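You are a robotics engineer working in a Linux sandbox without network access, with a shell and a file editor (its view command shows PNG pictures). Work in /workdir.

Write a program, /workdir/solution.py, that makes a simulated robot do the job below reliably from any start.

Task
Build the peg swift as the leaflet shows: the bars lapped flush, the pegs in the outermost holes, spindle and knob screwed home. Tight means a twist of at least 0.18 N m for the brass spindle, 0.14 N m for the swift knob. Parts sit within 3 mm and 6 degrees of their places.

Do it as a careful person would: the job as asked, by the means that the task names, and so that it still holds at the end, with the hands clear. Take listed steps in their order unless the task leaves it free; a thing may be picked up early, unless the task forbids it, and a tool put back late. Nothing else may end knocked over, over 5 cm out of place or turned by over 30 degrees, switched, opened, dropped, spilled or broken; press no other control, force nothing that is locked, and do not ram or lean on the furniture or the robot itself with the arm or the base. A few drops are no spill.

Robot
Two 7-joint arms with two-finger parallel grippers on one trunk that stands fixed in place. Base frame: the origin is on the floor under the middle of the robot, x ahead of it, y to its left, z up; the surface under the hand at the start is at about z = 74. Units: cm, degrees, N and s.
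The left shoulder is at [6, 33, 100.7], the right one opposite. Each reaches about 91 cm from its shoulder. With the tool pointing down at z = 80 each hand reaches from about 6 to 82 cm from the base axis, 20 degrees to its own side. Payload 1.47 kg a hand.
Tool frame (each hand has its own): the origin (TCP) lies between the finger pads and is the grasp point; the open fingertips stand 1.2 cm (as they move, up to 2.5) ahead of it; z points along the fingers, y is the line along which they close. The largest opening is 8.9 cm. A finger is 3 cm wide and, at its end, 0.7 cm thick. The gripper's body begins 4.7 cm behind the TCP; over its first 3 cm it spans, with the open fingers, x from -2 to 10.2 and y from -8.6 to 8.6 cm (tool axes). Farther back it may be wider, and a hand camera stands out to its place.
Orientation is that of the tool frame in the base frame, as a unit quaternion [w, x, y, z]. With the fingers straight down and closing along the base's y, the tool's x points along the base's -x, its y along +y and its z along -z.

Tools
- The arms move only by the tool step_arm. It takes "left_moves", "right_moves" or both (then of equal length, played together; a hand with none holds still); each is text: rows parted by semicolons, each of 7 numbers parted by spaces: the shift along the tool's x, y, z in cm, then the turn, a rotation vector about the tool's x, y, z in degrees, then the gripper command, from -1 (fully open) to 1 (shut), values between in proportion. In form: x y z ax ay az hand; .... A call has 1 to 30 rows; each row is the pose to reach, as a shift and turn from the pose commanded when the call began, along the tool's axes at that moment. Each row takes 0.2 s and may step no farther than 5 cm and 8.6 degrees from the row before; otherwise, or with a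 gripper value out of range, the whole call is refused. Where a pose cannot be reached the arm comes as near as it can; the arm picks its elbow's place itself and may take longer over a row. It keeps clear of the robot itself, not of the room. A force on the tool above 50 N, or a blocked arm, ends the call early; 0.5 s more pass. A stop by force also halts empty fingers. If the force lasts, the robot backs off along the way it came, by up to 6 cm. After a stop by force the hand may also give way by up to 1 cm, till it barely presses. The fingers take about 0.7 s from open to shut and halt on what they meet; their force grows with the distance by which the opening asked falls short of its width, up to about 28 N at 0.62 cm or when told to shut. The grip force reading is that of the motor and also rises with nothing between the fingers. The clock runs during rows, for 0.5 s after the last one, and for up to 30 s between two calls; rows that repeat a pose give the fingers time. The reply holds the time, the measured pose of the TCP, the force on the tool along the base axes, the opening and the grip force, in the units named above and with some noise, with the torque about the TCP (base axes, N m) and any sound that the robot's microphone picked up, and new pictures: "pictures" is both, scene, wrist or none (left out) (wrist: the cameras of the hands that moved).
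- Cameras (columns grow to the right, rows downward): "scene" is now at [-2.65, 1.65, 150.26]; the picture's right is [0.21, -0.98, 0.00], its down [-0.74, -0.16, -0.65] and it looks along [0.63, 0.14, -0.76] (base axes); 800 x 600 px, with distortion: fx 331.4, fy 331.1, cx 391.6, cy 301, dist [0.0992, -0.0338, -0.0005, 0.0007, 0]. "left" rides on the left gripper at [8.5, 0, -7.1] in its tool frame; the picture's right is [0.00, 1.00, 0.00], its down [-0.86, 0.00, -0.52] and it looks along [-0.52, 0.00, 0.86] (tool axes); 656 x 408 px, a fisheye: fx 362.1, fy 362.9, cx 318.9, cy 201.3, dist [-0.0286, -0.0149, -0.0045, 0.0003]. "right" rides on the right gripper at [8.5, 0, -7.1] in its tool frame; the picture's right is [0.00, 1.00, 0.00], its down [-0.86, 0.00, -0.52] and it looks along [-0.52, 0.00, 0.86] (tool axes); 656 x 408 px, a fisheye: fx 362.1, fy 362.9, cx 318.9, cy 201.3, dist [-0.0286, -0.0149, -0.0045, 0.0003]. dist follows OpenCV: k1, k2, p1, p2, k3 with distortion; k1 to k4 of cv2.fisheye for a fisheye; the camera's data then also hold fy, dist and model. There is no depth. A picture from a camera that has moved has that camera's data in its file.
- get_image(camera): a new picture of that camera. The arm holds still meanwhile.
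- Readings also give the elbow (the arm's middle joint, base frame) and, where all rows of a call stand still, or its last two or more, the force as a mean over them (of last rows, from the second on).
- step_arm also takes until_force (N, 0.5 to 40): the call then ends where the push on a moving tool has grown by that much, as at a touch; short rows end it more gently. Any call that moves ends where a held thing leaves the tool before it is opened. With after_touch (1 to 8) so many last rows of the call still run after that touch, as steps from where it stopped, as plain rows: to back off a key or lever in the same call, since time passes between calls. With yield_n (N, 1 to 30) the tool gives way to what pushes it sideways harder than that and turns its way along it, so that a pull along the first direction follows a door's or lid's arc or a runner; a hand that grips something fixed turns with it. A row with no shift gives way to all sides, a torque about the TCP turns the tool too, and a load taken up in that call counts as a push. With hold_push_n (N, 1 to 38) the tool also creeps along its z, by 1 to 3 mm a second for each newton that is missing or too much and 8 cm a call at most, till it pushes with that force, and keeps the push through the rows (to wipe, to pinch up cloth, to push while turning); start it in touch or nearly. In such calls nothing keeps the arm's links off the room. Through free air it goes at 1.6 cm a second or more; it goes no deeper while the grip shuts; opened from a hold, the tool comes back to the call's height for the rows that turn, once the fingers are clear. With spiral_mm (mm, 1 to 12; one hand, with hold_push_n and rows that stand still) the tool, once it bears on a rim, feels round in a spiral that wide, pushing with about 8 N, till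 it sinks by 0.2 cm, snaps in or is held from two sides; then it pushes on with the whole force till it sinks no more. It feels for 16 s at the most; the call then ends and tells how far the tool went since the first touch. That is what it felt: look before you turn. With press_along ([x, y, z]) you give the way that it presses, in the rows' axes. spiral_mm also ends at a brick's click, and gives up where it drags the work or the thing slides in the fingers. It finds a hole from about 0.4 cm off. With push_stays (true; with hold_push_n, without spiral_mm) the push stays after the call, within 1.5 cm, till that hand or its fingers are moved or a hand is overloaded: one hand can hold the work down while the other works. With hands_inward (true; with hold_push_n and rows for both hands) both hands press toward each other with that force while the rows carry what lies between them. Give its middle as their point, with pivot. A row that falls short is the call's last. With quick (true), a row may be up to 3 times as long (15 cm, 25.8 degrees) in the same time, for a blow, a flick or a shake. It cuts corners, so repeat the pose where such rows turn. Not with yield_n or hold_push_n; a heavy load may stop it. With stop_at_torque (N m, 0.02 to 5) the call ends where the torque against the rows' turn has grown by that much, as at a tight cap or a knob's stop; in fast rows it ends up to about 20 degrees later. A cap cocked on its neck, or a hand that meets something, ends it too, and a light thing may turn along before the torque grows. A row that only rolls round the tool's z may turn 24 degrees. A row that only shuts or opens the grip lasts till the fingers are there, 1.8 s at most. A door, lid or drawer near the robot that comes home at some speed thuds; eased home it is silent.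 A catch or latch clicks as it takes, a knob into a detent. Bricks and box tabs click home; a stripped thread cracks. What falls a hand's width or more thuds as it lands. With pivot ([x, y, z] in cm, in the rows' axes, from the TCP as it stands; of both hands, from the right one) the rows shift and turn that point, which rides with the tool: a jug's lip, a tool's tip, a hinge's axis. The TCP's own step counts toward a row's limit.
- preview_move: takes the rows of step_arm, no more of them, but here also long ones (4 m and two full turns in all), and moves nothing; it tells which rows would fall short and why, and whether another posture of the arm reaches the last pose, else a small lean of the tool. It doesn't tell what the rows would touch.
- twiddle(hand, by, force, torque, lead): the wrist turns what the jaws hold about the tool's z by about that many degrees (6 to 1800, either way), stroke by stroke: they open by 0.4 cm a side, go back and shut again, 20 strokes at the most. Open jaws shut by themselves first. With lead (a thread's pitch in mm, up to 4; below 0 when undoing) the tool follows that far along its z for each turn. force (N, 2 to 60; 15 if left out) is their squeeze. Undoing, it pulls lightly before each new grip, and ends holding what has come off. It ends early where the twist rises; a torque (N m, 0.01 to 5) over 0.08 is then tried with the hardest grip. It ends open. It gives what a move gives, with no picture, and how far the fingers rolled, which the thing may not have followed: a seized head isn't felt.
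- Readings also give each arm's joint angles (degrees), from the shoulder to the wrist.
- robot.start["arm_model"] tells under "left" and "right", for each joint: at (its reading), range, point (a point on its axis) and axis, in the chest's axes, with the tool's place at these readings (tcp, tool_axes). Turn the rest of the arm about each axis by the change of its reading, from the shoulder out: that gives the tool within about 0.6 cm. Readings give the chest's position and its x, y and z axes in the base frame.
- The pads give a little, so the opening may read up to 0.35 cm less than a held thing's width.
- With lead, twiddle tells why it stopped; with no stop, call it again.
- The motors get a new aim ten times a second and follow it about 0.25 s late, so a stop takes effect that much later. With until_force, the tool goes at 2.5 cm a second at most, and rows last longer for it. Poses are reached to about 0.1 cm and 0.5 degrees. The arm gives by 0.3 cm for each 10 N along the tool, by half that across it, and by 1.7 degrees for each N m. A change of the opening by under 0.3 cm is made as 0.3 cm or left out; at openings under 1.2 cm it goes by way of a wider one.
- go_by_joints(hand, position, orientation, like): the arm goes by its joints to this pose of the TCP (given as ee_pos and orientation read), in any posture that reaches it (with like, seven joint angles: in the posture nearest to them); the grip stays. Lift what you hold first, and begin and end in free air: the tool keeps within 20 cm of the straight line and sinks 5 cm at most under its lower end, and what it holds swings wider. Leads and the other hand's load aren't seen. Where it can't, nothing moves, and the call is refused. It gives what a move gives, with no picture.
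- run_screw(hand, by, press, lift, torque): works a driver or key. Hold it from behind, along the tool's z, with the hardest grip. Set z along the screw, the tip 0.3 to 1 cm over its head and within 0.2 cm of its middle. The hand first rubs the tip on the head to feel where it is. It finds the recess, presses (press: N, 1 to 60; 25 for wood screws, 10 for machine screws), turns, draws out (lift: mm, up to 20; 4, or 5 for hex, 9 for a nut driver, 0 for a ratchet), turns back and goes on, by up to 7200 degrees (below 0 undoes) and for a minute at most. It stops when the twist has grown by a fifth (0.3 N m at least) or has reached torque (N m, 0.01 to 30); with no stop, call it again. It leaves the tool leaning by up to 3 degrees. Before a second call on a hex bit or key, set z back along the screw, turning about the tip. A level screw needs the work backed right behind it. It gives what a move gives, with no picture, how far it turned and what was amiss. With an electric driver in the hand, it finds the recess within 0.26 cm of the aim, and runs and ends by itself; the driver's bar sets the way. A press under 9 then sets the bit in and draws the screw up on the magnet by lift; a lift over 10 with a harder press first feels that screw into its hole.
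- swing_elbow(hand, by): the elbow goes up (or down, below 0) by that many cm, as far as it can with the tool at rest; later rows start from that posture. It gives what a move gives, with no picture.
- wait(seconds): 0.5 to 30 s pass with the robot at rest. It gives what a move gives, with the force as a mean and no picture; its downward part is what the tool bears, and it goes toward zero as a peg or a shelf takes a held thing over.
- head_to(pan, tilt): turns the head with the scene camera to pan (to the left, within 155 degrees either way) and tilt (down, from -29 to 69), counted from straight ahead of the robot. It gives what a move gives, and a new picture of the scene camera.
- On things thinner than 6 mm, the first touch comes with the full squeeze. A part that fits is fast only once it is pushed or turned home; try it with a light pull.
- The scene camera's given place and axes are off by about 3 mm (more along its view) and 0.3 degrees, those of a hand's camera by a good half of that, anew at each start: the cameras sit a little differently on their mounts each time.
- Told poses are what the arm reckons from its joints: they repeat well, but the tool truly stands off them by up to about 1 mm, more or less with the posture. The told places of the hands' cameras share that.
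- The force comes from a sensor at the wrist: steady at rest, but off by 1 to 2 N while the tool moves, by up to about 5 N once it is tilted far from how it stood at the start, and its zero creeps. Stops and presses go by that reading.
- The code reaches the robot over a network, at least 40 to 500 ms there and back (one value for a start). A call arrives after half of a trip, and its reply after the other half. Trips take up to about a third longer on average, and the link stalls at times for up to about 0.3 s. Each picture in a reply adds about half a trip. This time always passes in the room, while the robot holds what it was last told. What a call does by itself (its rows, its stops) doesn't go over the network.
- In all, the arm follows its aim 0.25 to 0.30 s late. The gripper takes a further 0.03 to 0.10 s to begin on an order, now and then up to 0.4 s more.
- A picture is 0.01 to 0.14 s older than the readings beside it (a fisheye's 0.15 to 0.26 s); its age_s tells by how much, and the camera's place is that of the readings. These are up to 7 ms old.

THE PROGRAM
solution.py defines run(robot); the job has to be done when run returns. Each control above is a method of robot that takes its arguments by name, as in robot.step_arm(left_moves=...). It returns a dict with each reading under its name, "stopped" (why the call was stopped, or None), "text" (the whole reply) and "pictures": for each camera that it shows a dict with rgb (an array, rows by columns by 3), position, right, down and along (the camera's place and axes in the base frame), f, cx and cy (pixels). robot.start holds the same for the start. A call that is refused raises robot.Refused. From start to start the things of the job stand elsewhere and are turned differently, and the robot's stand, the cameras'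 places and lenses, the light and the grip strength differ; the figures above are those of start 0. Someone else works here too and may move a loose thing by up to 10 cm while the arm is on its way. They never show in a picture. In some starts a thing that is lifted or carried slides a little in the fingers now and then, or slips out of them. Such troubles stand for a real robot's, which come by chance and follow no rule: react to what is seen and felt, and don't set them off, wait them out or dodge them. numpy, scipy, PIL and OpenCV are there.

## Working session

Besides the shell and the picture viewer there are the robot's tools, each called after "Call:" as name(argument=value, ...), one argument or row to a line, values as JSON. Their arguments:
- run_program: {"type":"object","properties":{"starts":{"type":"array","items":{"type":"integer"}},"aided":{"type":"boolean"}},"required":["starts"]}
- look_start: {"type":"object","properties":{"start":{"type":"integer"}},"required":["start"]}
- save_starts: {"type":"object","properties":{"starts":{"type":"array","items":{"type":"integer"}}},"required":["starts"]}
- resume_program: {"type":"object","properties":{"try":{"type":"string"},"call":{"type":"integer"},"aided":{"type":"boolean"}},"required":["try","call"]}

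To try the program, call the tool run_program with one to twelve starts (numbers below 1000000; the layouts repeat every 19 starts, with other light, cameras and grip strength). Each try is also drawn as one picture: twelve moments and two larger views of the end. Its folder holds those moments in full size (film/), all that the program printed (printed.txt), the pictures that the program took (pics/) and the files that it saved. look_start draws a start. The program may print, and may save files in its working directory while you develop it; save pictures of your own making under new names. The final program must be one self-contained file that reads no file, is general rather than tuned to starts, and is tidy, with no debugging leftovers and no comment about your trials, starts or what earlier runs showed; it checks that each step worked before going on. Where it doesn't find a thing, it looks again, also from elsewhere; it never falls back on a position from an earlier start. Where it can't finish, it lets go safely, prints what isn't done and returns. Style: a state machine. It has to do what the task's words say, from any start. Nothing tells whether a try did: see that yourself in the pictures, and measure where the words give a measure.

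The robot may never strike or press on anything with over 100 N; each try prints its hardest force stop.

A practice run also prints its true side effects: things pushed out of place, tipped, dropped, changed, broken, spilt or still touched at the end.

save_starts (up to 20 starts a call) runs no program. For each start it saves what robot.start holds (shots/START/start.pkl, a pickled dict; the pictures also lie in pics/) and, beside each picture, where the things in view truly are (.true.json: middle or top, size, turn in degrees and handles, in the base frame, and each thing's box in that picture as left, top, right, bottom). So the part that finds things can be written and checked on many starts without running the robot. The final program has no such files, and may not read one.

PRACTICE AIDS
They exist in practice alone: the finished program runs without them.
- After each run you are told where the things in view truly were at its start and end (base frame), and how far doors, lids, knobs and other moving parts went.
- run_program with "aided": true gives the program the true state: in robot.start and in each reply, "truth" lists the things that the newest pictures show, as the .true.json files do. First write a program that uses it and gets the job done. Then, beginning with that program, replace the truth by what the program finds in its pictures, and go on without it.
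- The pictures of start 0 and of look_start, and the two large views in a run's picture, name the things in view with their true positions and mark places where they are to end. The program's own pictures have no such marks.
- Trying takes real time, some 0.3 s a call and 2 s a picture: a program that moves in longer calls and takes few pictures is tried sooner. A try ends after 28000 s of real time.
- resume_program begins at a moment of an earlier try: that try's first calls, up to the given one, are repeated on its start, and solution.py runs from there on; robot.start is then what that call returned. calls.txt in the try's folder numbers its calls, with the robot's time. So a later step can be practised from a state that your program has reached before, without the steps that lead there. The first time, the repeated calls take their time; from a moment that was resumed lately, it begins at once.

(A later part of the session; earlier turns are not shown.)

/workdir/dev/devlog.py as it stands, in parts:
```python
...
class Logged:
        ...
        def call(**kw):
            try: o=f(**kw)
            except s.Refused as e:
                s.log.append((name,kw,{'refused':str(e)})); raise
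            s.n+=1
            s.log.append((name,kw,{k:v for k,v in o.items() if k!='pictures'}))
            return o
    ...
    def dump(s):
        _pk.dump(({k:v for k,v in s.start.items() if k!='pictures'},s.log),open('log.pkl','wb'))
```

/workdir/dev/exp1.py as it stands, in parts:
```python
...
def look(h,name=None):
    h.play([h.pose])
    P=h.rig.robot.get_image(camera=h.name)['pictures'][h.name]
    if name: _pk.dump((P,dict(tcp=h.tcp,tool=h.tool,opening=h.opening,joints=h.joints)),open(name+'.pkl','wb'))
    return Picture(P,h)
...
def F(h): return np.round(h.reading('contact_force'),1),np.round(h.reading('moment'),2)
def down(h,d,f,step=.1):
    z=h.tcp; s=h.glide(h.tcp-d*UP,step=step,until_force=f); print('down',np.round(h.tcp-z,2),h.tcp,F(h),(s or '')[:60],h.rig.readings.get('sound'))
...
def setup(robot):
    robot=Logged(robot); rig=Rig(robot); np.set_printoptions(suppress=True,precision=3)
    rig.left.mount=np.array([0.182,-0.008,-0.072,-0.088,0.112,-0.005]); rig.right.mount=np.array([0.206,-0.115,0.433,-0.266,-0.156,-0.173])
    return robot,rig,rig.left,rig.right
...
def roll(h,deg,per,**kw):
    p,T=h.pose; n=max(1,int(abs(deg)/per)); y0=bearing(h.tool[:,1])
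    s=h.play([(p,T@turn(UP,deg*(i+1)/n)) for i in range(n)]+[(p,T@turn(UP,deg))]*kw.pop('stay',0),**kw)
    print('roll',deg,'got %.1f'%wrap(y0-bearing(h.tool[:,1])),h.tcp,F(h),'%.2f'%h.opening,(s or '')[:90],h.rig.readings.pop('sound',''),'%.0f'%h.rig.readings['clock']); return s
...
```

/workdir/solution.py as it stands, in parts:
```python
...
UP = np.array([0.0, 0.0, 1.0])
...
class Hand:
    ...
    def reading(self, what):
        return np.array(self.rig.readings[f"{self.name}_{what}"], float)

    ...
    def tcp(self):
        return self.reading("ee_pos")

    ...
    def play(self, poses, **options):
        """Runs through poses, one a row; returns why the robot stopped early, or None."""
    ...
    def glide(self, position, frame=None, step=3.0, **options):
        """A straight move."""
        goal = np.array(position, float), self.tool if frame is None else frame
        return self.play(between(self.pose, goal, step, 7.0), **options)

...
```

```bash
cd /workdir; cat dev/devlog.py dev/exp1.py dev/env.py dev/cam.py dev/sh.py; tail -80 solution.py; tail -30 runs/015_start8/calls.txt; ls runs/015_start8
```

```text
# ---- development only
import pickle as _pk
class Logged:
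    def __init__(s,robot):
        s._r=robot; s.start=robot.start; s.Refused=robot.Refused; s.log=[]; s.n=0
    def __getattr__(s,name):
        f=getattr(s._r,name)
        def call(**kw):
            try: o=f(**kw)
            except s.Refused as e:
                s.log.append((name,kw,{'refused':str(e)})); raise
            s.n+=1
            s.log.append((name,kw,{k:v for k,v in o.items() if k!='pictures'}))
            return o
        return call
    def dump(s):
        _pk.dump(({k:v for k,v in s.start.items() if k!='pictures'},s.log),open('log.pkl','wb'))
def Rq(R): return list(np.roll(Rotation.from_matrix(R).as_quat(),1))
def snap(h,name):
    h.play([h.pose])
    P=h.rig.robot.get_image(camera=h.name)['pictures'][h.name]
    _pk.dump((P,dict(tcp=h.tcp,tool=h.tool,opening=h.opening,joints=h.joints)),open(name+'.pkl','wb'))
def park(rig,h):
    rig.call('go_by_joints',hand=h.name,position=[26,56*h.side,100],orientation=Rq(tool_axes(130*h.side)),like=[-50,-40,0,145,0,70,-100])
def go(h,p,yaw,tilt=0,extra=0):
    s=h.play(between(h.pose,(np.array(p,float),tool_axes(yaw,tilt)),4,7,extra))
    if s: print('STOP',s)
    e=np.linalg.norm(h.tcp-p)
    if e>.3: print('short',p,yaw,tilt,e,h.joints)
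def lying(pics,outline,pos,yaw,reaches=(16,8,4,2,2),zs=.15):
    p,sh=fit(pics,outline,lambda p,_:(turn(UP,p[3]),p[:3]),[*pos,yaw],[1,1,zs,4],reaches); print('lying',np.round(p,3),'%.2f'%sh); return p[:3],p[3]
def held(pic,outline,F,O,reaches=(12,6,3,2,2),sp=(.5,.1,.3,1,3,1)):
    po=lambda p,k:(k.tool@from_rotvec(p[3:])@F,k.tcp+k.tool@(O+p[:3]))
    p,sh=fit([pic],outline,po,np.zeros(6),sp,reaches); print('held',np.round(p,3),'%.2f'%sh); return from_rotvec(p[3:])@F,O+p[:3]
def look(h,name=None):
    h.play([h.pose])
    P=h.rig.robot.get_image(camera=h.name)['pictures'][h.name]
    if name: _pk.dump((P,dict(tcp=h.tcp,tool=h.tool,opening=h.opening,joints=h.joints)),open(name+'.pkl','wb'))
    return Picture(P,h)
def calib(h,bar,pos,yaw,at,yaws):
    pics=[]
    for y in yaws:
        go(h,at,y); pics.append(look(h))
    pos,yaw=lying(pics,bar.outline,pos,yaw)
    def posed(p,pic):
        pic.remount(p[4:]); return turn(UP,p[3]),p[:3]
    p,sh=fit(pics,bar.outline,posed,[*pos,yaw]+[0]*6,[1,1,1,3]+[.2]*6,(6,3,2,2)); print('calib',np.round(p,3),sh); h.mount=p[4:]
def exact(h,p,R,n=3):
    for i in range(n):
        s=h.play(between(h.pose,(p,R),2,5)+[(p,R)])
        e=h.tcp-p; a=np.linalg.norm(rotvec(h.tool@R.T))
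        if np.linalg.norm(e)<.03 and a<.15: break
    print('exact',i,np.round(e,2),'%.2f'%a,s)
def F(h): return np.round(h.reading('contact_force'),1),np.round(h.reading('moment'),2)
def down(h,d,f,step=.1):
    z=h.tcp; s=h.glide(h.tcp-d*UP,step=step,until_force=f); print('down',np.round(h.tcp-z,2),h.tcp,F(h),(s or '')[:60],h.rig.readings.get('sound'))
def plan(h,goals,cruise=95):
    for p,R in goals:
        p=np.array(p,float)
        for ex in (0,360,-360):
            a=(at_height(h.tcp,max(h.tcp[2],cruise)),h.tool); b=(at_height(p,max(p[2],cruise)),R)
            poses=between(h.pose,a,3,7)+between(a,b,3.5,7,ex)+between(b,(p,R),3,7)
            q=h.chain.follow(poses,h.joints)
            if q is not None:
                s=h.play(poses); print('plan',p,'yaw %.0f'%(bearing(R[:,1])-90),ex,q.round(),h.joints,s); return p,R
    raise Exception('no plan')
def servo(h,pt,target,R,tol=.04):
    for i in range(6):
        e=target-(h.tcp+h.tool@pt)
        if i and np.linalg.norm(e)<tol: break
        if i==0: g=(target-R@pt,R); h.play(between(h.pose,g,2,5)+[g])
        else: g=(h.tcp+.7*e,h.tool); h.play([g,g])
    print('servo',i,np.round(target-(h.tcp+h.tool@pt),2),np.round(rotvec(h.tool@R.T),2))
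BRASS=(.4,.3,-.7)
def barrel(eye): return lathe_outline([(1.45,-1.5),(1.45,1.5)],eye,BRASS)
def cross(eye):
    T=turn(UP,90); o=UPPER_FOOT.edges(T.T@eye); o[:,:3]=o[:,:3]@T.T
    return np.concatenate([LOWER_FOOT.edges(eye),o])
def setup(robot):
    robot=Logged(robot); rig=Rig(robot); np.set_printoptions(suppress=True,precision=3)
    rig.left.mount=np.array([0.182,-0.008,-0.072,-0.088,0.112,-0.005]); rig.right.mount=np.array([0.206,-0.115,0.433,-0.266,-0.156,-0.173])
    return robot,rig,rig.left,rig.right
def unmask(pic):
    m=np.zeros(pic.rgb.shape[:2],np.float32); m[2:-2,2:-2]=1; pic.clear=m; return pic
def sp_held(eye,d=(1.45,5.24,.3,1.475)):
    rim=round_edge((0,0,1.5),d[0],YELLOWER,60)
    e=unit(eye*(1,1,0)); rim=rim[rim[:,2]@e>-.85]
    tip=round_edge((0,0,d[1]),d[2],ANY_CHANGE,24)
    far=round_edge((0,0,-1.5),d[3],ANY_CHANGE,60); far=far[far[:,2]@e>.7]
    return np.concatenate([rim,tip,far])
def gbj(h,p,R,like):
    o=h.rig.call('go_by_joints',hand=h.name,position=[float(v) for v in p],orientation=Rq(R),like=like); print('gbj',h.joints,o['stopped'])
def tw(h,**kw):
    t=h.rig.readings['clock']; o=h.rig.call('twiddle',hand=h.name,**kw)
    print('twiddle',kw,'%.1fs'%(o['clock']-t),h.tcp,'yaw %.0f'%(bearing(h.tool[:,1])-90),h.opening,{k:v for k,v in o.items() if not k.startswith(('left','right','chest','head','text','pict','clock'))})
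    print([l for l in o['text'].split('\n') if not l.startswith(('left_','right_','chest','head','clock'))])
def sp_stand(eye): return round_edge((0,0,1.5),1.45,ANY_CHANGE,60)
def sp_z(pic,base,z):
    p,sh=fit([pic],sp_stand,lambda p,_:(np.eye(3),p),np.array(base)+z*UP,[.03,.03,.3],(8,4,2,2)); print('spindle',np.round(p-base,3),'%.2f'%sh)
def roll(h,deg,per,**kw):
    p,T=h.pose; n=max(1,int(abs(deg)/per)); y0=bearing(h.tool[:,1])
    s=h.play([(p,T@turn(UP,deg*(i+1)/n)) for i in range(n)]+[(p,T@turn(UP,deg))]*kw.pop('stay',0),**kw)
    print('roll',deg,'got %.1f'%wrap(y0-bearing(h.tool[:,1])),h.tcp,F(h),'%.2f'%h.opening,(s or '')[:90],h.rig.readings.pop('sound',''),'%.0f'%h.rig.readings['clock']); return s
def washer(eye): return np.concatenate([round_edge((0,0,1.0),1.85,ANY_CHANGE,60),round_edge((0,0,1.0),.51,BRIGHTER,24,hole=True)])
KN=[(1.54,0),(1.54,1.35),(1.23,1.8),(.7,1.95)]
def knob(eye): return lathe_outline(KN,eye,DARKER)
def rnd(pics,o,pos,sp=(1,1,.05),reaches=(16,8,4,2,2)):
    p,sh=fit(pics,o,lambda p,_:(np.eye(3),p),pos,sp,reaches); print('round',np.round(p,3),'%.2f'%sh); return p
def carry_arm(L,bar,pos,yaw,base,byaw,tyaw,z,name):
    L.grip=grip_for(5.6)
    plan(L,[(np.array(pos)+4.4*heading(yaw)+12*UP,tool_axes(yaw))],92)
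    pos,yaw=lying([look(L)],bar.outline,pos,yaw)
    T=tool_axes(yaw); p=pos+4.4*heading(yaw)+2.65*UP
    servo(L,np.zeros(3),p+3*UP,T,.1); servo(L,np.zeros(3),p,T,.1); L.set_grip(1); print(L.opening,F(L))
    Fh,Oh=L.tool.T@turn(UP,yaw),L.tool.T@(pos-L.tcp)
    L.glide(L.tcp+11*UP); rig=L.rig; rig.call('wait',seconds=1); print('weight',L.reading('mean force'))
    T=turn(UP,tyaw)@Fh.T
    plan(L,[(base+11*UP+5*heading(tyaw+90)-T@Oh,T)],88)
    pic=look(L,name+'0'); base,byaw=lying([pic],cross,base,byaw,(4,2,2)); 
    Fh,Oh=held(pic,bar.outline,Fh,Oh,(4,2,2),(.2,.1,.1,.1,.5,.1))
    T=turn(UP,tyaw)@Fh.T
    hole=Oh+Fh[:,2]*(0 if bar.notch_up else .9)
    servo(L,hole,base+9.2*UP,T); look(L,name+'1')
    down(L,3.6,3); print('bottom',L.tcp+L.tool@Oh-base); look(L,name+'2')
    L.set_grip(grip_for(5.6)); look(L,name+'3'); L.glide(L.tcp+9*UP); pic=look(L,name+'4')
    lying([pic],bar.outline,base+6.15*UP,tyaw,zs=.5)
    return base,byaw
import glob,pickle,json,types,sys,os
import numpy as np
np.set_printoptions(precision=2,suppress=True,linewidth=170)
_src=''.join(open(f).read() for f in sorted(glob.glob('/workdir/dev/src/*.py')))
open('/tmp/_all.py','w').write(_src)
exec(compile(_src,'/tmp/_all.py','exec'))
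sys.path.insert(0,'/workdir/dev')
from cam import mont,save,top as topview,load as loadraw
def snapload(path,mount=None):
    P,h=pickle.load(open(path,'rb'))
    if h is None: return Picture(P)
    return Picture(P,types.SimpleNamespace(mount=np.zeros(6) if mount is None else mount,**h))
def u8(pic,flip=False):
    i=np.clip(pic.rgb,0,255).astype(np.uint8); return i[::-1,::-1].copy() if flip else i
def draw(pic,outline,frame,origin,scale=1,crop=None,gamma=.75,found=False):
    im=(255*(np.clip(pic.rgb,0,255)/255)**gamma).astype(np.uint8)
    o=outline(frame.T@(pic.place-origin)); uv=pic.project(o[:,0]@frame.T+origin)
    x0=y0=0
    if crop:
        c=np.median(uv,0); x0=int(np.clip(c[0]-crop[0]/2,0,im.shape[1]-crop[0])); y0=int(np.clip(c[1]-crop[1]/2,0,im.shape[0]-crop[1])); im=im[y0:y0+crop[1],x0:x0+crop[0]]
    im=cv2.resize(im,None,fx=scale,fy=scale,interpolation=cv2.INTER_CUBIC)
    for p,ok in zip(uv,pic.shows(uv)):
        cv2.circle(im,tuple(np.round(((p-(x0,y0)+.5)*scale-.5)*16).astype(int).tolist()),14,(0,255,0) if ok else (255,0,0),-1,cv2.LINE_AA,4)
    return im
def fitdims(pics,shape,posed,guess,spread,nd,reaches=(8,4,2,2)):
    """shape(eye,dims): the last nd parameters are dimensions (outline counts must not depend on them)"""
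    p=np.array(guess,float); guess=p.copy(); spread=np.array(spread,float)
    for reach in reaches:
        M=[]
        for pic in pics:
            f,o=posed(p,pic); eye=f.T@(pic.place-o); s=shape(eye,p[-nd:])
            D=[]
            for k in range(nd):
                d=p[-nd:].copy(); d[k]+=1e-5; s2=shape(eye,d); D.append((s2[:,0]-s[:,0])/1e-5)
            D=np.stack(D,-1)
            pts,px,n,ok=find_edges(pic,s,f,o,reach)
            idx=[np.where((s[:,0]==q).all(1))[0][0] for q in pts[ok]]
            M.append((pic,pts[ok],px[ok],n[ok],D[idx]))
        p0=p.copy()
        def mis(v):
            r=[]
            for pic,pts,px,n,D in M:
                f,o=posed(v,pic); r.append(((pic.project((pts+D@(v-p0)[-nd:])@f.T+o)-px)*n).sum(1))
            return np.concatenate(r)
        def c(v):
            m=mis(v); sc=.25*reach; return np.r_[np.sign(m)*sc*np.sqrt(np.log1p((m/sc)**2)),.5*(v-guess)/spread]
        p=optimize.least_squares(c,p,x_scale=spread).x
    m=mis(p); return p,(np.abs(m)<1).mean(),np.median(np.abs(m))
import numpy as np, cv2, json, pickle
def rays(P,uv):
    uv=np.asarray(uv,float).reshape(-1,1,2)
    K=np.array([[P['f'],0,P['cx']],[0,P.get('fy',P['f']),P['cy']],[0,0,1]])
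    if P['model']=='fisheye': n=cv2.fisheye.undistortPoints(uv,K,np.array(P['dist'],float)).reshape(-1,2)
    else: n=cv2.undistortPoints(uv,K,np.array(P['dist'],float)).reshape(-1,2)
    return n[:,:1]*np.array(P['right'])+n[:,1:]*np.array(P['down'])+np.array(P['along'])
def onz(P,uv,z):
    r=rays(P,uv); c=np.array(P['position']); return c+r*((z-c[2])/r[:,2:])
def load(path):
    P=json.load(open(path+'.json')); P['rgb']=cv2.imread(path+'.png')[...,::-1].copy(); return P
def tri(obs):
    A=np.zeros((3,3)); b=np.zeros(3)
    for P,uv in obs:
        r=rays(P,[uv])[0]; r/=np.linalg.norm(r); M=np.eye(3)-np.outer(r,r); A+=M; b+=M@np.array(P['position'])
    return np.linalg.solve(A,b)
def proj(P,X):
    X=np.asarray(X,float); d=X-np.array(P['position'])
    x=d@np.array(P['right']); y=d@np.array(P['down']); z=d@np.array(P['along']); k=P['dist']
    if P['model']=='fisheye':
        r=np.hypot(x,y)+1e-12; t=np.arctan2(r,z); t2=t*t
        s=t*(1+t2*(k[0]+t2*(k[1]+t2*(k[2]+t2*k[3]))))/r; u=x*s; v=y*s
    else:
        a=x/z; b=y/z; r2=a*a+b*b; s=1+r2*(k[0]+r2*(k[1]+r2*k[4]))
        u=a*s+2*k[2]*a*b+k[3]*(r2+2*a*a); v=b*s+k[2]*(r2+2*b*b)+2*k[3]*a*b
    return np.stack([P['cx']+P['f']*u,P['cy']+P.get('fy',P['f'])*v],-1)
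def top(P,z,xr,yr,res,grid=0):
    xs=np.arange(xr[1],xr[0],-res); ys=np.arange(yr[1],yr[0],-res)
    X=np.stack(list(np.meshgrid(xs,ys,indexing='ij'))+[np.full((len(xs),len(ys)),float(z))],-1)
    uv=proj(P,X).astype(np.float32)
    im=cv2.remap(P['rgb'],uv[...,0],uv[...,1],cv2.INTER_CUBIC)
    if grid:
        for x in np.arange(np.ceil(xr[0]/grid)*grid,xr[1],grid):
            r=int(round((xr[1]-x)/res)); im[r:r+1,::4]=(255,255,0); cv2.putText(im,'%g'%x,(0,r),0,.4,(255,255,255))
        for y in np.arange(np.ceil(yr[0]/grid)*grid,yr[1],grid):
            c=int(round((yr[1]-y)/res)); im[::4,c:c+1]=(255,255,0); cv2.putText(im,'%g'%y,(c,12),0,.4,(255,255,255))
    return im
def save(path,im): cv2.imwrite(path,im[...,::-1])
def pk(path): return pickle.load(open(path,'rb'))[0]
def mont(ims,cols,path,labels=None):
    h=max(i.shape[0] for i in ims); w=max(i.shape[1] for i in ims); rows=(len(ims)+cols-1)//cols
    M=np.zeros((rows*h,cols*w,3),np.uint8)
    for k,i in enumerate(ims):
        i=np.ascontiguousarray(i).copy()
        if labels: cv2.putText(i,str(labels[k]),(4,16),0,.55,(255,255,0),1)
        M[(k//cols)*h:(k//cols)*h+i.shape[0],(k%cols)*w:(k%cols)*w+i.shape[1]]=i
    save(path,M)
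exec(open('/workdir/dev/env.py').read())
d=sys.argv[1]; n=sys.argv[2:]
mont([(255*(u8(snapload(f'{d}/{i}.pkl'))/255)**.8).astype(np.uint8) for i in n],2,'/tmp/a.png',n)
def setup(robot):
    robot=Logged(robot); rig=Rig(robot); np.set_printoptions(suppress=True,precision=3)
    rig.left.mount=np.array([0.182,-0.008,-0.072,-0.088,0.112,-0.005]); rig.right.mount=np.array([0.206,-0.115,0.433,-0.266,-0.156,-0.173])
    return robot,rig,rig.left,rig.right
def unmask(pic):
    m=np.zeros(pic.rgb.shape[:2],np.float32); m[2:-2,2:-2]=1; pic.clear=m; return pic
def sp_held(eye,d=(1.45,5.24,.3,1.475)):
    rim=round_edge((0,0,1.5),d[0],YELLOWER,60)
    e=unit(eye*(1,1,0)); rim=rim[rim[:,2]@e>-.85]
    tip=round_edge((0,0,d[1]),d[2],ANY_CHANGE,24)
    far=round_edge((0,0,-1.5),d[3],ANY_CHANGE,60); far=far[far[:,2]@e>.7]
    return np.concatenate([rim,tip,far])
def gbj(h,p,R,like):
    o=h.rig.call('go_by_joints',hand=h.name,position=[float(v) for v in p],orientation=Rq(R),like=like); print('gbj',h.joints,o['stopped'])
def tw(h,**kw):
    t=h.rig.readings['clock']; o=h.rig.call('twiddle',hand=h.name,**kw)
    print('twiddle',kw,'%.1fs'%(o['clock']-t),h.tcp,'yaw %.0f'%(bearing(h.tool[:,1])-90),h.opening,{k:v for k,v in o.items() if not k.startswith(('left','right','chest','head','text','pict','clock'))})
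    print([l for l in o['text'].split('\n') if not l.startswith(('left_','right_','chest','head','clock'))])
def sp_stand(eye): return round_edge((0,0,1.5),1.45,ANY_CHANGE,60)
def sp_z(pic,base,z):
    p,sh=fit([pic],sp_stand,lambda p,_:(np.eye(3),p),np.array(base)+z*UP,[.03,.03,.3],(8,4,2,2)); print('spindle',np.round(p-base,3),'%.2f'%sh)
def roll(h,deg,per,**kw):
    p,T=h.pose; n=max(1,int(abs(deg)/per)); y0=bearing(h.tool[:,1])
    s=h.play([(p,T@turn(UP,deg*(i+1)/n)) for i in range(n)]+[(p,T@turn(UP,deg))]*kw.pop('stay',0),**kw)
    print('roll',deg,'got %.1f'%wrap(y0-bearing(h.tool[:,1])),h.tcp,F(h),'%.2f'%h.opening,(s or '')[:90],h.rig.readings.pop('sound',''),'%.0f'%h.rig.readings['clock']); return s
def washer(eye): return np.concatenate([round_edge((0,0,1.0),1.85,ANY_CHANGE,60),round_edge((0,0,1.0),.51,BRIGHTER,24,hole=True)])
KN=[(1.54,0),(1.54,1.35),(1.23,1.8),(.7,1.95)]
def knob(eye): return lathe_outline(KN,eye,DARKER)
def rnd(pics,o,pos,sp=(1,1,.05),reaches=(16,8,4,2,2)):
    p,sh=fit(pics,o,lambda p,_:(np.eye(3),p),pos,sp,reaches); print('round',np.round(p,3),'%.2f'%sh); return p
def carry_arm(L,bar,pos,yaw,base,byaw,tyaw,z,name):
    L.grip=grip_for(5.6)
    plan(L,[(np.array(pos)+4.4*heading(yaw)+12*UP,tool_axes(yaw))],92)
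    pos,yaw=lying([look(L)],bar.outline,pos,yaw)
    T=tool_axes(yaw); p=pos+4.4*heading(yaw)+2.65*UP
    servo(L,np.zeros(3),p+3*UP,T,.1); servo(L,np.zeros(3),p,T,.1); L.set_grip(1); print(L.opening,F(L))
    Fh,Oh=L.tool.T@turn(UP,yaw),L.tool.T@(pos-L.tcp)
    L.glide(L.tcp+11*UP); rig=L.rig; rig.call('wait',seconds=1); print('weight',L.reading('mean force'))
    T=turn(UP,tyaw)@Fh.T
    plan(L,[(base+11*UP+5*heading(tyaw+90)-T@Oh,T)],88)
    pic=look(L,name+'0'); base,byaw=lying([pic],cross,base,byaw,(4,2,2)); 
    Fh,Oh=held(pic,bar.outline,Fh,Oh,(4,2,2),(.2,.1,.1,.1,.5,.1))
    T=turn(UP,tyaw)@Fh.T
    hole=Oh+Fh[:,2]*(0 if bar.notch_up else .9)
    servo(L,hole,base+9.2*UP,T); look(L,name+'1')
    down(L,3.6,3); print('bottom',L.tcp+L.tool@Oh-base); look(L,name+'2')
    L.set_grip(grip_for(5.6)); look(L,name+'3'); L.glide(L.tcp+9*UP); pic=look(L,name+'4')
    lying([pic],bar.outline,base+6.15*UP,tyaw,zs=.5)
    return base,byaw
def run(robot):
    robot,rig,L,R=setup(robot); R.grip=grip_for(5.5)
    try:
        base,byaw=np.array([60.85,5.91,73.93]),2.8
        R.glide(R.tcp+14*UP)
        gbj(R,[58,-14,95],tool_axes(-90),[0,30,20,90,-15,60,-60])
        plan(R,[([60,-20,84],tool_axes(-90))],90)
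        w=rnd([look(R,'w0')],washer,[59.9,-16.9,73.93])
        T=R.tool; servo(R,np.zeros(3),w+6*UP,T,.1); servo(R,np.zeros(3),w+2.6*UP,T,.1); R.set_grip(1); print(R.opening,F(R))
        Fh,Oh=R.tool.T,R.tool.T@(w-R.tcp)
        plan(R,[(base+13*UP+5*heading(-90),T)],88)
        pic=look(R,'w1'); base,byaw=lying([pic],cross,base,byaw,(4,2,2)); sp_z(pic,base,3.65)
        Fh,Oh=held(unmask(pic),washer,Fh,Oh,(6,3,2,2),(.2,.2,.1,.1,1,.1))
        servo(R,Oh,base+9.2*UP,T); down(R,4.4,3); print('bottom',R.tcp+R.tool@Oh-base); look(R,'w2')
        R.set_grip(grip_for(5.5)); R.glide(R.tcp+8*UP); rnd([look(R,'w3')],washer,base+5.15*UP,(.1,.1,.5))
        R.glide([55,-15,98]); park(rig,R)
        gbj(L,[50,38,98],tool_axes(91),[0,20,0,110,0,60,-90])
        base,byaw=carry_arm(L,LOWER_ARM,[48.69,34.54,73.93],90.9,base,byaw,byaw+45,6.15,'a')
        base,byaw=carry_arm(L,UPPER_ARM,[54.8,35.86,73.93],90.7,base,byaw,byaw+135,6.15,'b')
        L.glide([50,25,100]); park(rig,L)
        gbj(R,[58,-30,98],tool_axes(-90),[0,30,0,90,0,60,-90])
        R.grip=grip_for(5); plan(R,[([59.6,-32,87],tool_axes(-100))],90)
        w=rnd([look(R,'k0')],knob,[59.7,-28.6,73.93])
        T=tool_axes(-110); servo(R,np.zeros(3),w+9*UP,T,.1); servo(R,np.zeros(3),w+2.7*UP,T,.1); R.set_grip(1); print(R.opening,F(R))
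        Fh,Oh=R.tool.T,R.tool.T@(w-R.tcp)
        T=tool_axes(-60)
        plan(R,[(base+14*UP+5*heading(-60),T)],92)
        pic=look(R,'k1'); base,byaw=lying([pic],cross,base,byaw,(4,2,2))
        Fh,Oh=held(unmask(pic),knob,Fh,Oh,(6,3,2,2),(.2,.2,.1,.1,1,.1))
        servo(R,Oh,base+9.2*UP,T); down(R,1.4,3); print('bottom',R.tcp+R.tool@Oh-base); look(R,'k2')
    finally: robot.dump()
235 467.3 s step_arm
236 468.2 s step_arm
237 468.4 s get_image
238 469.7 s step_arm
239 470.6 s step_arm
240 470.9 s get_image
241 472.5 s step_arm
242 473.4 s step_arm
243 473.6 s get_image
244 476.1 s step_arm
245 478.5 s go_by_joints
246 481.2 s go_by_joints
247 483.9 s step_arm
248 484.8 s step_arm
249 485.1 s get_image
250 486.7 s step_arm
251 488.5 s step_arm
252 489.9 s step_arm
253 494.2 s step_arm
254 495.2 s step_arm
255 495.4 s get_image
256 497.1 s step_arm
257 498.2 s step_arm
258 499.4 s step_arm
259 500.6 s step_arm
260 501.7 s step_arm
261 502.9 s step_arm
262 504.2 s step_arm
263 505.2 s step_arm
264 505.4 s get_image
a0.pkl
a1.pkl
a2.pkl
a3.pkl
a4.pkl
b0.pkl
b1.pkl
b2.pkl
b3.pkl
b4.pkl
calls.txt
film
film.png
k0.pkl
k1.pkl
k2.pkl
log.pkl
pics
printed.txt
solution.py
w0.pkl
w1.pkl
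w2.pkl
w3.pkl
```

```bash
cd /workdir; python dev/sh.py runs/015_start8 k0 k1 k2 b4 w1 a1; cat runs/015_start8/printed.txt | tail -50
```

```text
servo 2 [ 0.   -0.    0.03] [0. 0. 0.]
servo 1 [-0.02 -0.03 -0.07] [0. 0. 0.]
3.77 (array([-0.1,  0.1,  0.1]), array([0., 0., 0.]))
plan [60.85  0.91 86.93] yaw -90 0 [ 14.  43.  27.  76. -19.  65. -48.] [ 14.   42.5  25.8  76.5 -19.   65.2 -48.2] None
lying [60.814  5.856 73.892  2.822] 0.56
spindle [ 0.042 -0.044  3.398] 0.83
held [-0.107  0.013  0.203  0.008  0.629 -0.   ] 0.71
servo 1 [ 0.01 -0.02 -0.01] [0. 0. 0.]
down [ 0.02  0.01 -4.03] [60.83  6.02 81.97] (array([0. , 0.2, 0.7]), array([ 0.01, -0.02,  0.01])) stopped in row 14 (right hand): the force on the tool change None
bottom [0.012 0.033 5.178]
round [60.849  6.112 79.429] 0.76
gbj [ -6.5  -5.6  -0.2 120.9   0.1  64.5 -95.6] None
plan [48.621 38.939 85.93 ] yaw -269 0 [ -7.   2.  -1. 134.   0.  44. -97.] [ -6.8   1.7  -1.1 134.3   0.1  44.2 -97.3] None
lying [48.685 34.5   73.959 90.906] 1.00
servo 1 [ 0.03 -0.03  0.02] [ 0.   -0.16  0.31]
servo 1 [ 0.04 -0.06 -0.03] [-0.08  0.24 -0.26]
3.6 (array([-0.5,  0.4,  0.3]), array([0.14, 0.04, 0.09]))
weight [ 0.03  0.28 -1.64]
plan [60.086 12.536 87.572] yaw 48 0 [   9.   26.   13.   98.   -7.   57. -107.] [   9.3   26.8   13.6   97.4   -7.4   57.  -106.6] None
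lying [60.752  5.923 73.907  2.629] 0.64
held [ 0.016  0.057  0.002 -0.    -0.039  0.169] 0.69
servo 5 [ 0.04  0.07 -0.  ] [-0.12 -0.15 -0.34]
down [ 0.07  0.06 -2.95] [63.82  9.21 82.84] (array([-0.4,  0.3, -1.7]), array([ 0.  , -0.09,  0.01])) stopped in row 4 (left hand): the force on the tool changed  None
bottom [ 0.029 -0.008  6.261]
lying [60.814  5.865 80.162 47.519] 0.94
plan [54.746 40.26  85.93 ] yaw -269 0 [ -9.  12.   0. 121.  -0.  47. -98.] [ -9.3  12.    0.8 120.8  -0.3  46.9 -97.7] None
lying [54.799 35.811 73.936 90.613] 1.00
servo 1 [ 0.02 -0.06  0.03] [0.   0.   0.03]
servo 1 [ 0.06  0.04 -0.04] [0.   0.   0.03]
3.6 (array([-0.9,  0.7,  2.5]), array([-0.32, -0.11, -0.09]))
weight [-0.07  0.39 -1.58]
plan [54.119  5.135 87.621] yaw -222 0 [ 20.  22.  11. 104.  -5.  55.  -9.] [ 20.   21.8  11.3 104.2  -4.9  54.3  -9.2] None
lying [60.753  5.93  73.851  2.606] 0.52
held [-0.111  0.076  0.025  0.001 -0.204  0.06 ] 0.69
servo 5 [ 0.03  0.01 -0.01] [-0.08  0.19  0.18]
down [ 0.06 -0.07 -2.09] [57.64  8.73 82.79] (array([-0.4,  0.8,  0. ]), array([-0.04, -0.03,  0.01])) stopped in row 24 (left hand): the force on the tool changed None
bottom [ 0.033 -0.087  6.217]
lying [ 60.851   5.805  80.149 137.833] 0.93
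gbj [-14.7   9.6  19.2 103.7  -3.6  67.1 -84.2] None
plan [ 59.6 -32.   87. ] yaw -100 0 [-14.  19.  17. 110.  -7.  52. -74.] [-13.8  19.4  16.4 109.2  -6.4  52.4 -74.4] None
round [ 59.577 -28.701  73.909] 0.92
servo 1 [ 0.02 -0.06  0.05] [-0.07  0.09  0.37]
servo 1 [ 0.01 -0.    0.02] [ 0.07 -0.09 -0.11]
3.13 (array([-0.1, -0.1,  0. ]), array([ 0.02, -0.01,  0.  ]))
plan [63.253  1.6   87.851] yaw -60 0 [ 17.  48.  24.  65. -19.  71. -80.] [ 17.1  48.   23.7  64.7 -18.5  70.9 -80. ] None
lying [60.8    5.902 73.996  2.793] 0.57
held [ 0.187 -0.014 -0.239 -0.011 -0.432 -0.   ] 0.87
servo 5 [-0.02 -0.03  0.01] [-0.16 -0.04  0.1 ]
down [-0.12 -0.02 -0.29] [60.83  5.75 85.35] (array([-2.3, -0.5, -2. ]), array([0.02, 0.01, 0.01])) stopped in row 3 (right hand): the force on the tool changed None
bottom [-0.103  0.012  8.902]
```

View /tmp/a.png

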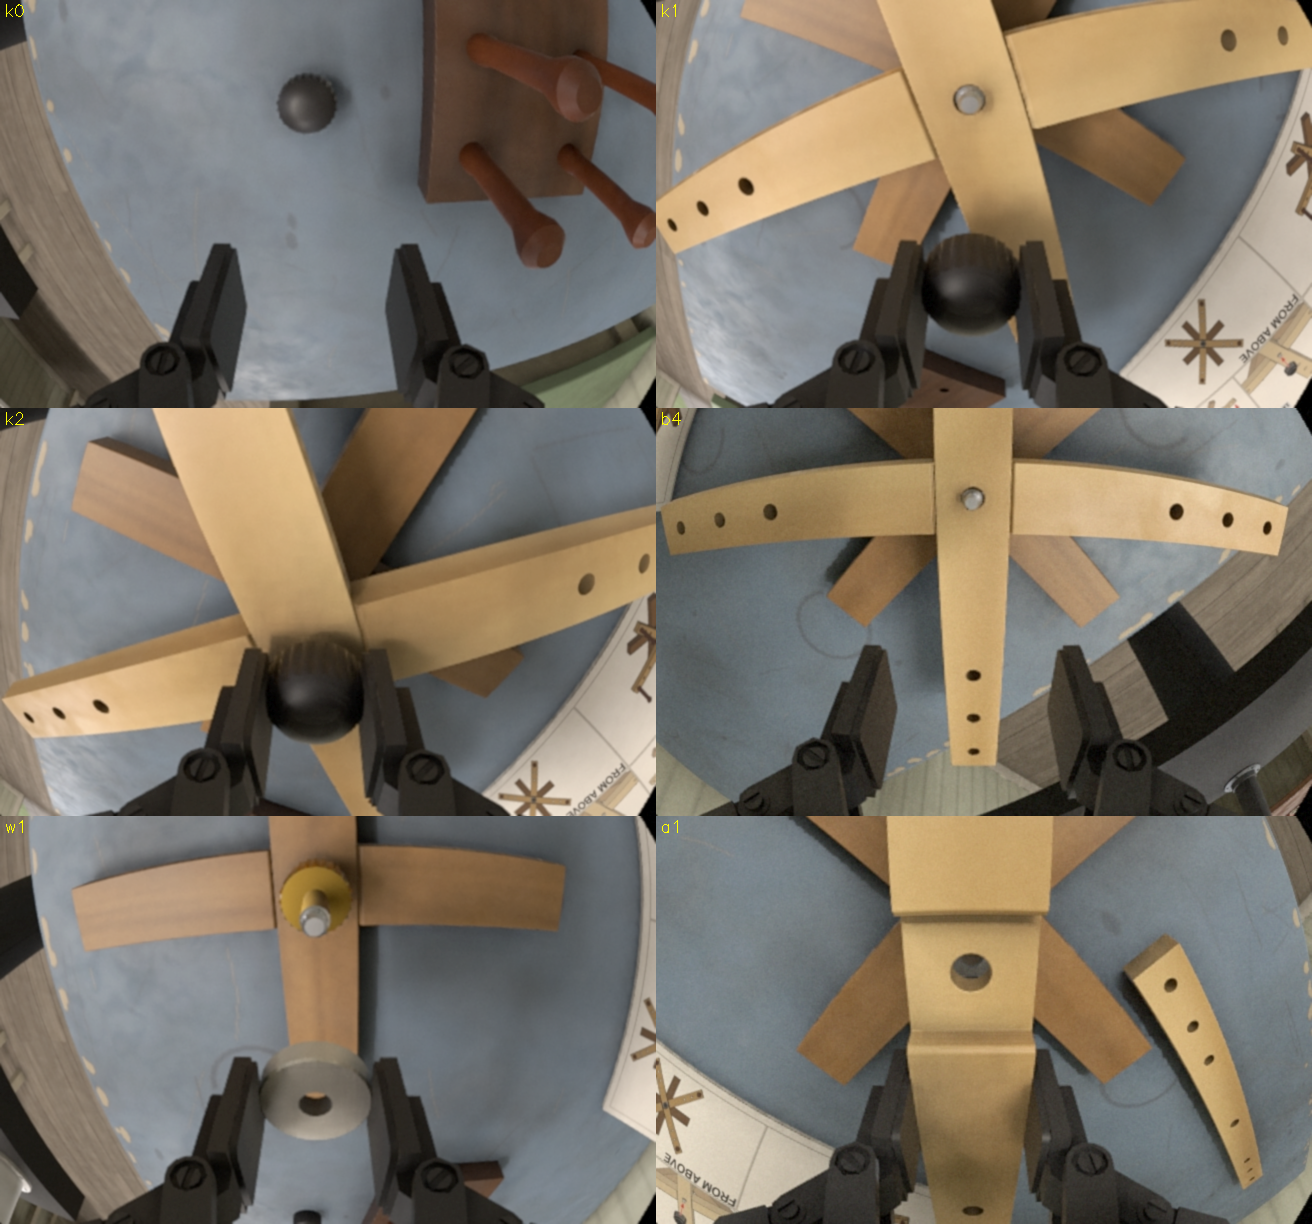

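View /workdir/start0/pics/000_scene.png

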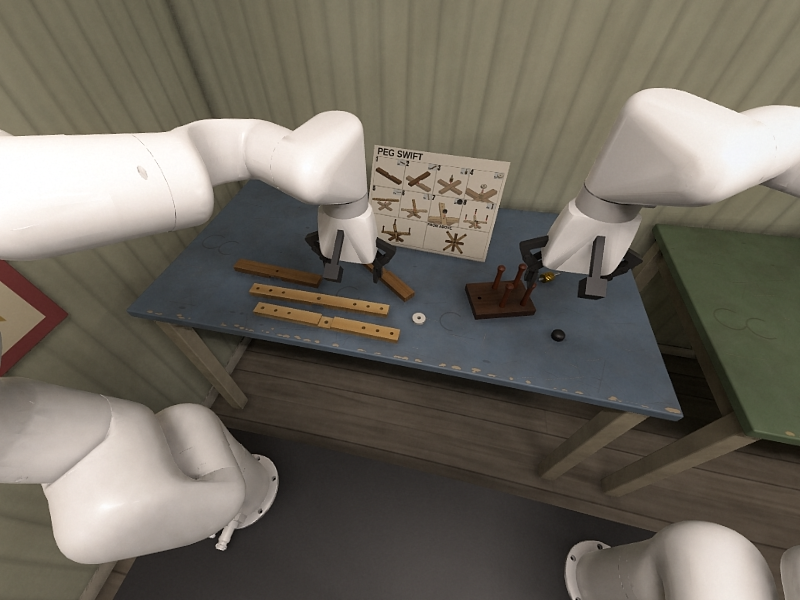

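```bash
cd /workdir; cat dev/src/*.py dev/devlog.py dev/exp1.py > solution.py; cat >> solution.py <<'EOF'
def txt(rig): print([l for l in rig.readings['text'].split('\n') if not l.startswith(('left_','right_','chest','head','clock'))])
def run(robot):
    robot,rig,L,R=setup(robot); R.grip=1
    try:
        base,byaw=np.array([60.80,5.9,73.93]),2.8
        print(R.tcp,R.joints,F(R))
        R.glide(R.tcp+.6*UP)
        rig.call('wait',seconds=1); print(R.reading('mean force'))
        down(R,1.6,5)
        s=R.play([R.pose]*8,hold_push_n=6); print('push',R.tcp,F(R),s); txt(rig)
        look(R,'k3')
        roll(R,-60,6,hold_push_n=6); 
        for k in range(4):
            roll(R,30,5,hold_push_n=6,stop_at_torque=.12)
        look(R,'k4')
        z=R.tcp.copy(); s=R.glide(R.tcp+.4*UP,step=.05,until_force=3); print('pull',R.tcp-z,F(R),s)
    finally: robot.dump()
EOF
```

```text
(no output)
```

Call:
resume_program(
  try="runs/015_start8",
  call=264,
)

```text
start 8: the program ran to its end; ended at 529 s after 14 calls; force stops 0; side effects: sw knob is still touched; picture: runs/016_start8/film.png
truly, at the start (base frame, cm): 
truly, at the end (base frame, cm): lower swift foot middle [60.9, 5.9, 75.1], turned -179.0 degrees; swift cross foot middle [60.9, 5.9, 75.1], turned -89.0 degrees; swift arm middle [60.9, 5.9, 81.1], turned -76.0 degrees; swift arm middle [60.9, 5.9, 81.1], turned 14.0 degrees; swift peg middle [69.0, -26.4, 80.0], turned -97.0 degrees; swift peg middle [75.9, -27.2, 80.0], turned -97.0 degrees; swift peg middle [68.3, -32.4, 80.0], turned -97.0 degrees; swift peg middle [75.2, -33.2, 80.0], turned -97.0 degrees; brass spindle middle [60.9, 5.9, 78.8], turned -131.0 degrees; swift knob middle [60.9, 5.9, 83.8], turned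 167.0 degrees; leaflet middle [95.0, 9.2, 87.3], turned -75.0 degrees; peg block middle [72.4, -27.3, 75.2], turned -97.0 degrees
[60.83  5.76 85.34] [ 21.1  49.7  23.7  65.8 -19.3  68.2 -75.8] (array([-2.9, -0.7, -2.1]), array([ 0.02, -0.01,  0.01]))
[-0.34  0.27  0.09]
down [ 0.02 -0.03 -0.73] [60.95  5.74 85.31] (array([-0.1,  0. , -1.6]), array([ 0.  , -0.06,  0.01])) stopped in row 8 (right hand): the force on the tool changed None
push [60.95  5.74 85.31] (array([-1. , -1. ,  4.2]), array([-0.08,  0.03,  0.02])) None
["right joints allow a turn about the tool's z of: [270.0, -110.0]"]
roll -60 got -60.0 [60.98  5.81 85.31] (array([-0.6,  0. ,  5.5]), array([-0.13,  0.08, -0.04])) 3.03   517
roll 30 got 30.0 [60.97  5.79 85.3 ] (array([-1.4, -1.7,  6.8]), array([-0.14,  0.08,  0.02])) 3.03   519
roll 30 got 29.8 [60.94  5.78 85.29] (array([-3.1, -3. ,  6.1]), array([-0.13,  0.06,  0.03])) 3.03   521
roll 30 got 30.3 [60.89  5.77 85.29] (array([-2.9, -2.2,  5. ]), array([-0.08,  0.01,  0.03])) 3.03   523
roll 30 got 29.6 [60.84  5.8  85.28] (array([-5.3, -3.5,  6.9]), array([-0.15,  0.05,  0.02])) 3.03   525
pull [ 0.   -0.03  0.  ] (array([-0.6, -0.3,  0.2]), array([ 0.01, -0.03,  0.01])) stopped in row 9 (right hand): the force on the tool changed by as much as was asked; the commanded pose now lies on the row's line, as far along as the tool got
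```

```bash
cd /workdir; cp runs/015_start8/k2.pkl runs/016_start8/; python dev/sh.py runs/016_start8 k2 k3 k4; ls runs/016_start8/film
```

```text
00_348s.png
01_367s.png
02_367s.png
03_387s.png
04_407s.png
05_428s.png
06_428s.png
07_453s.png
08_479s.png
09_504s.png
10_504s.png
11_529s.png
```

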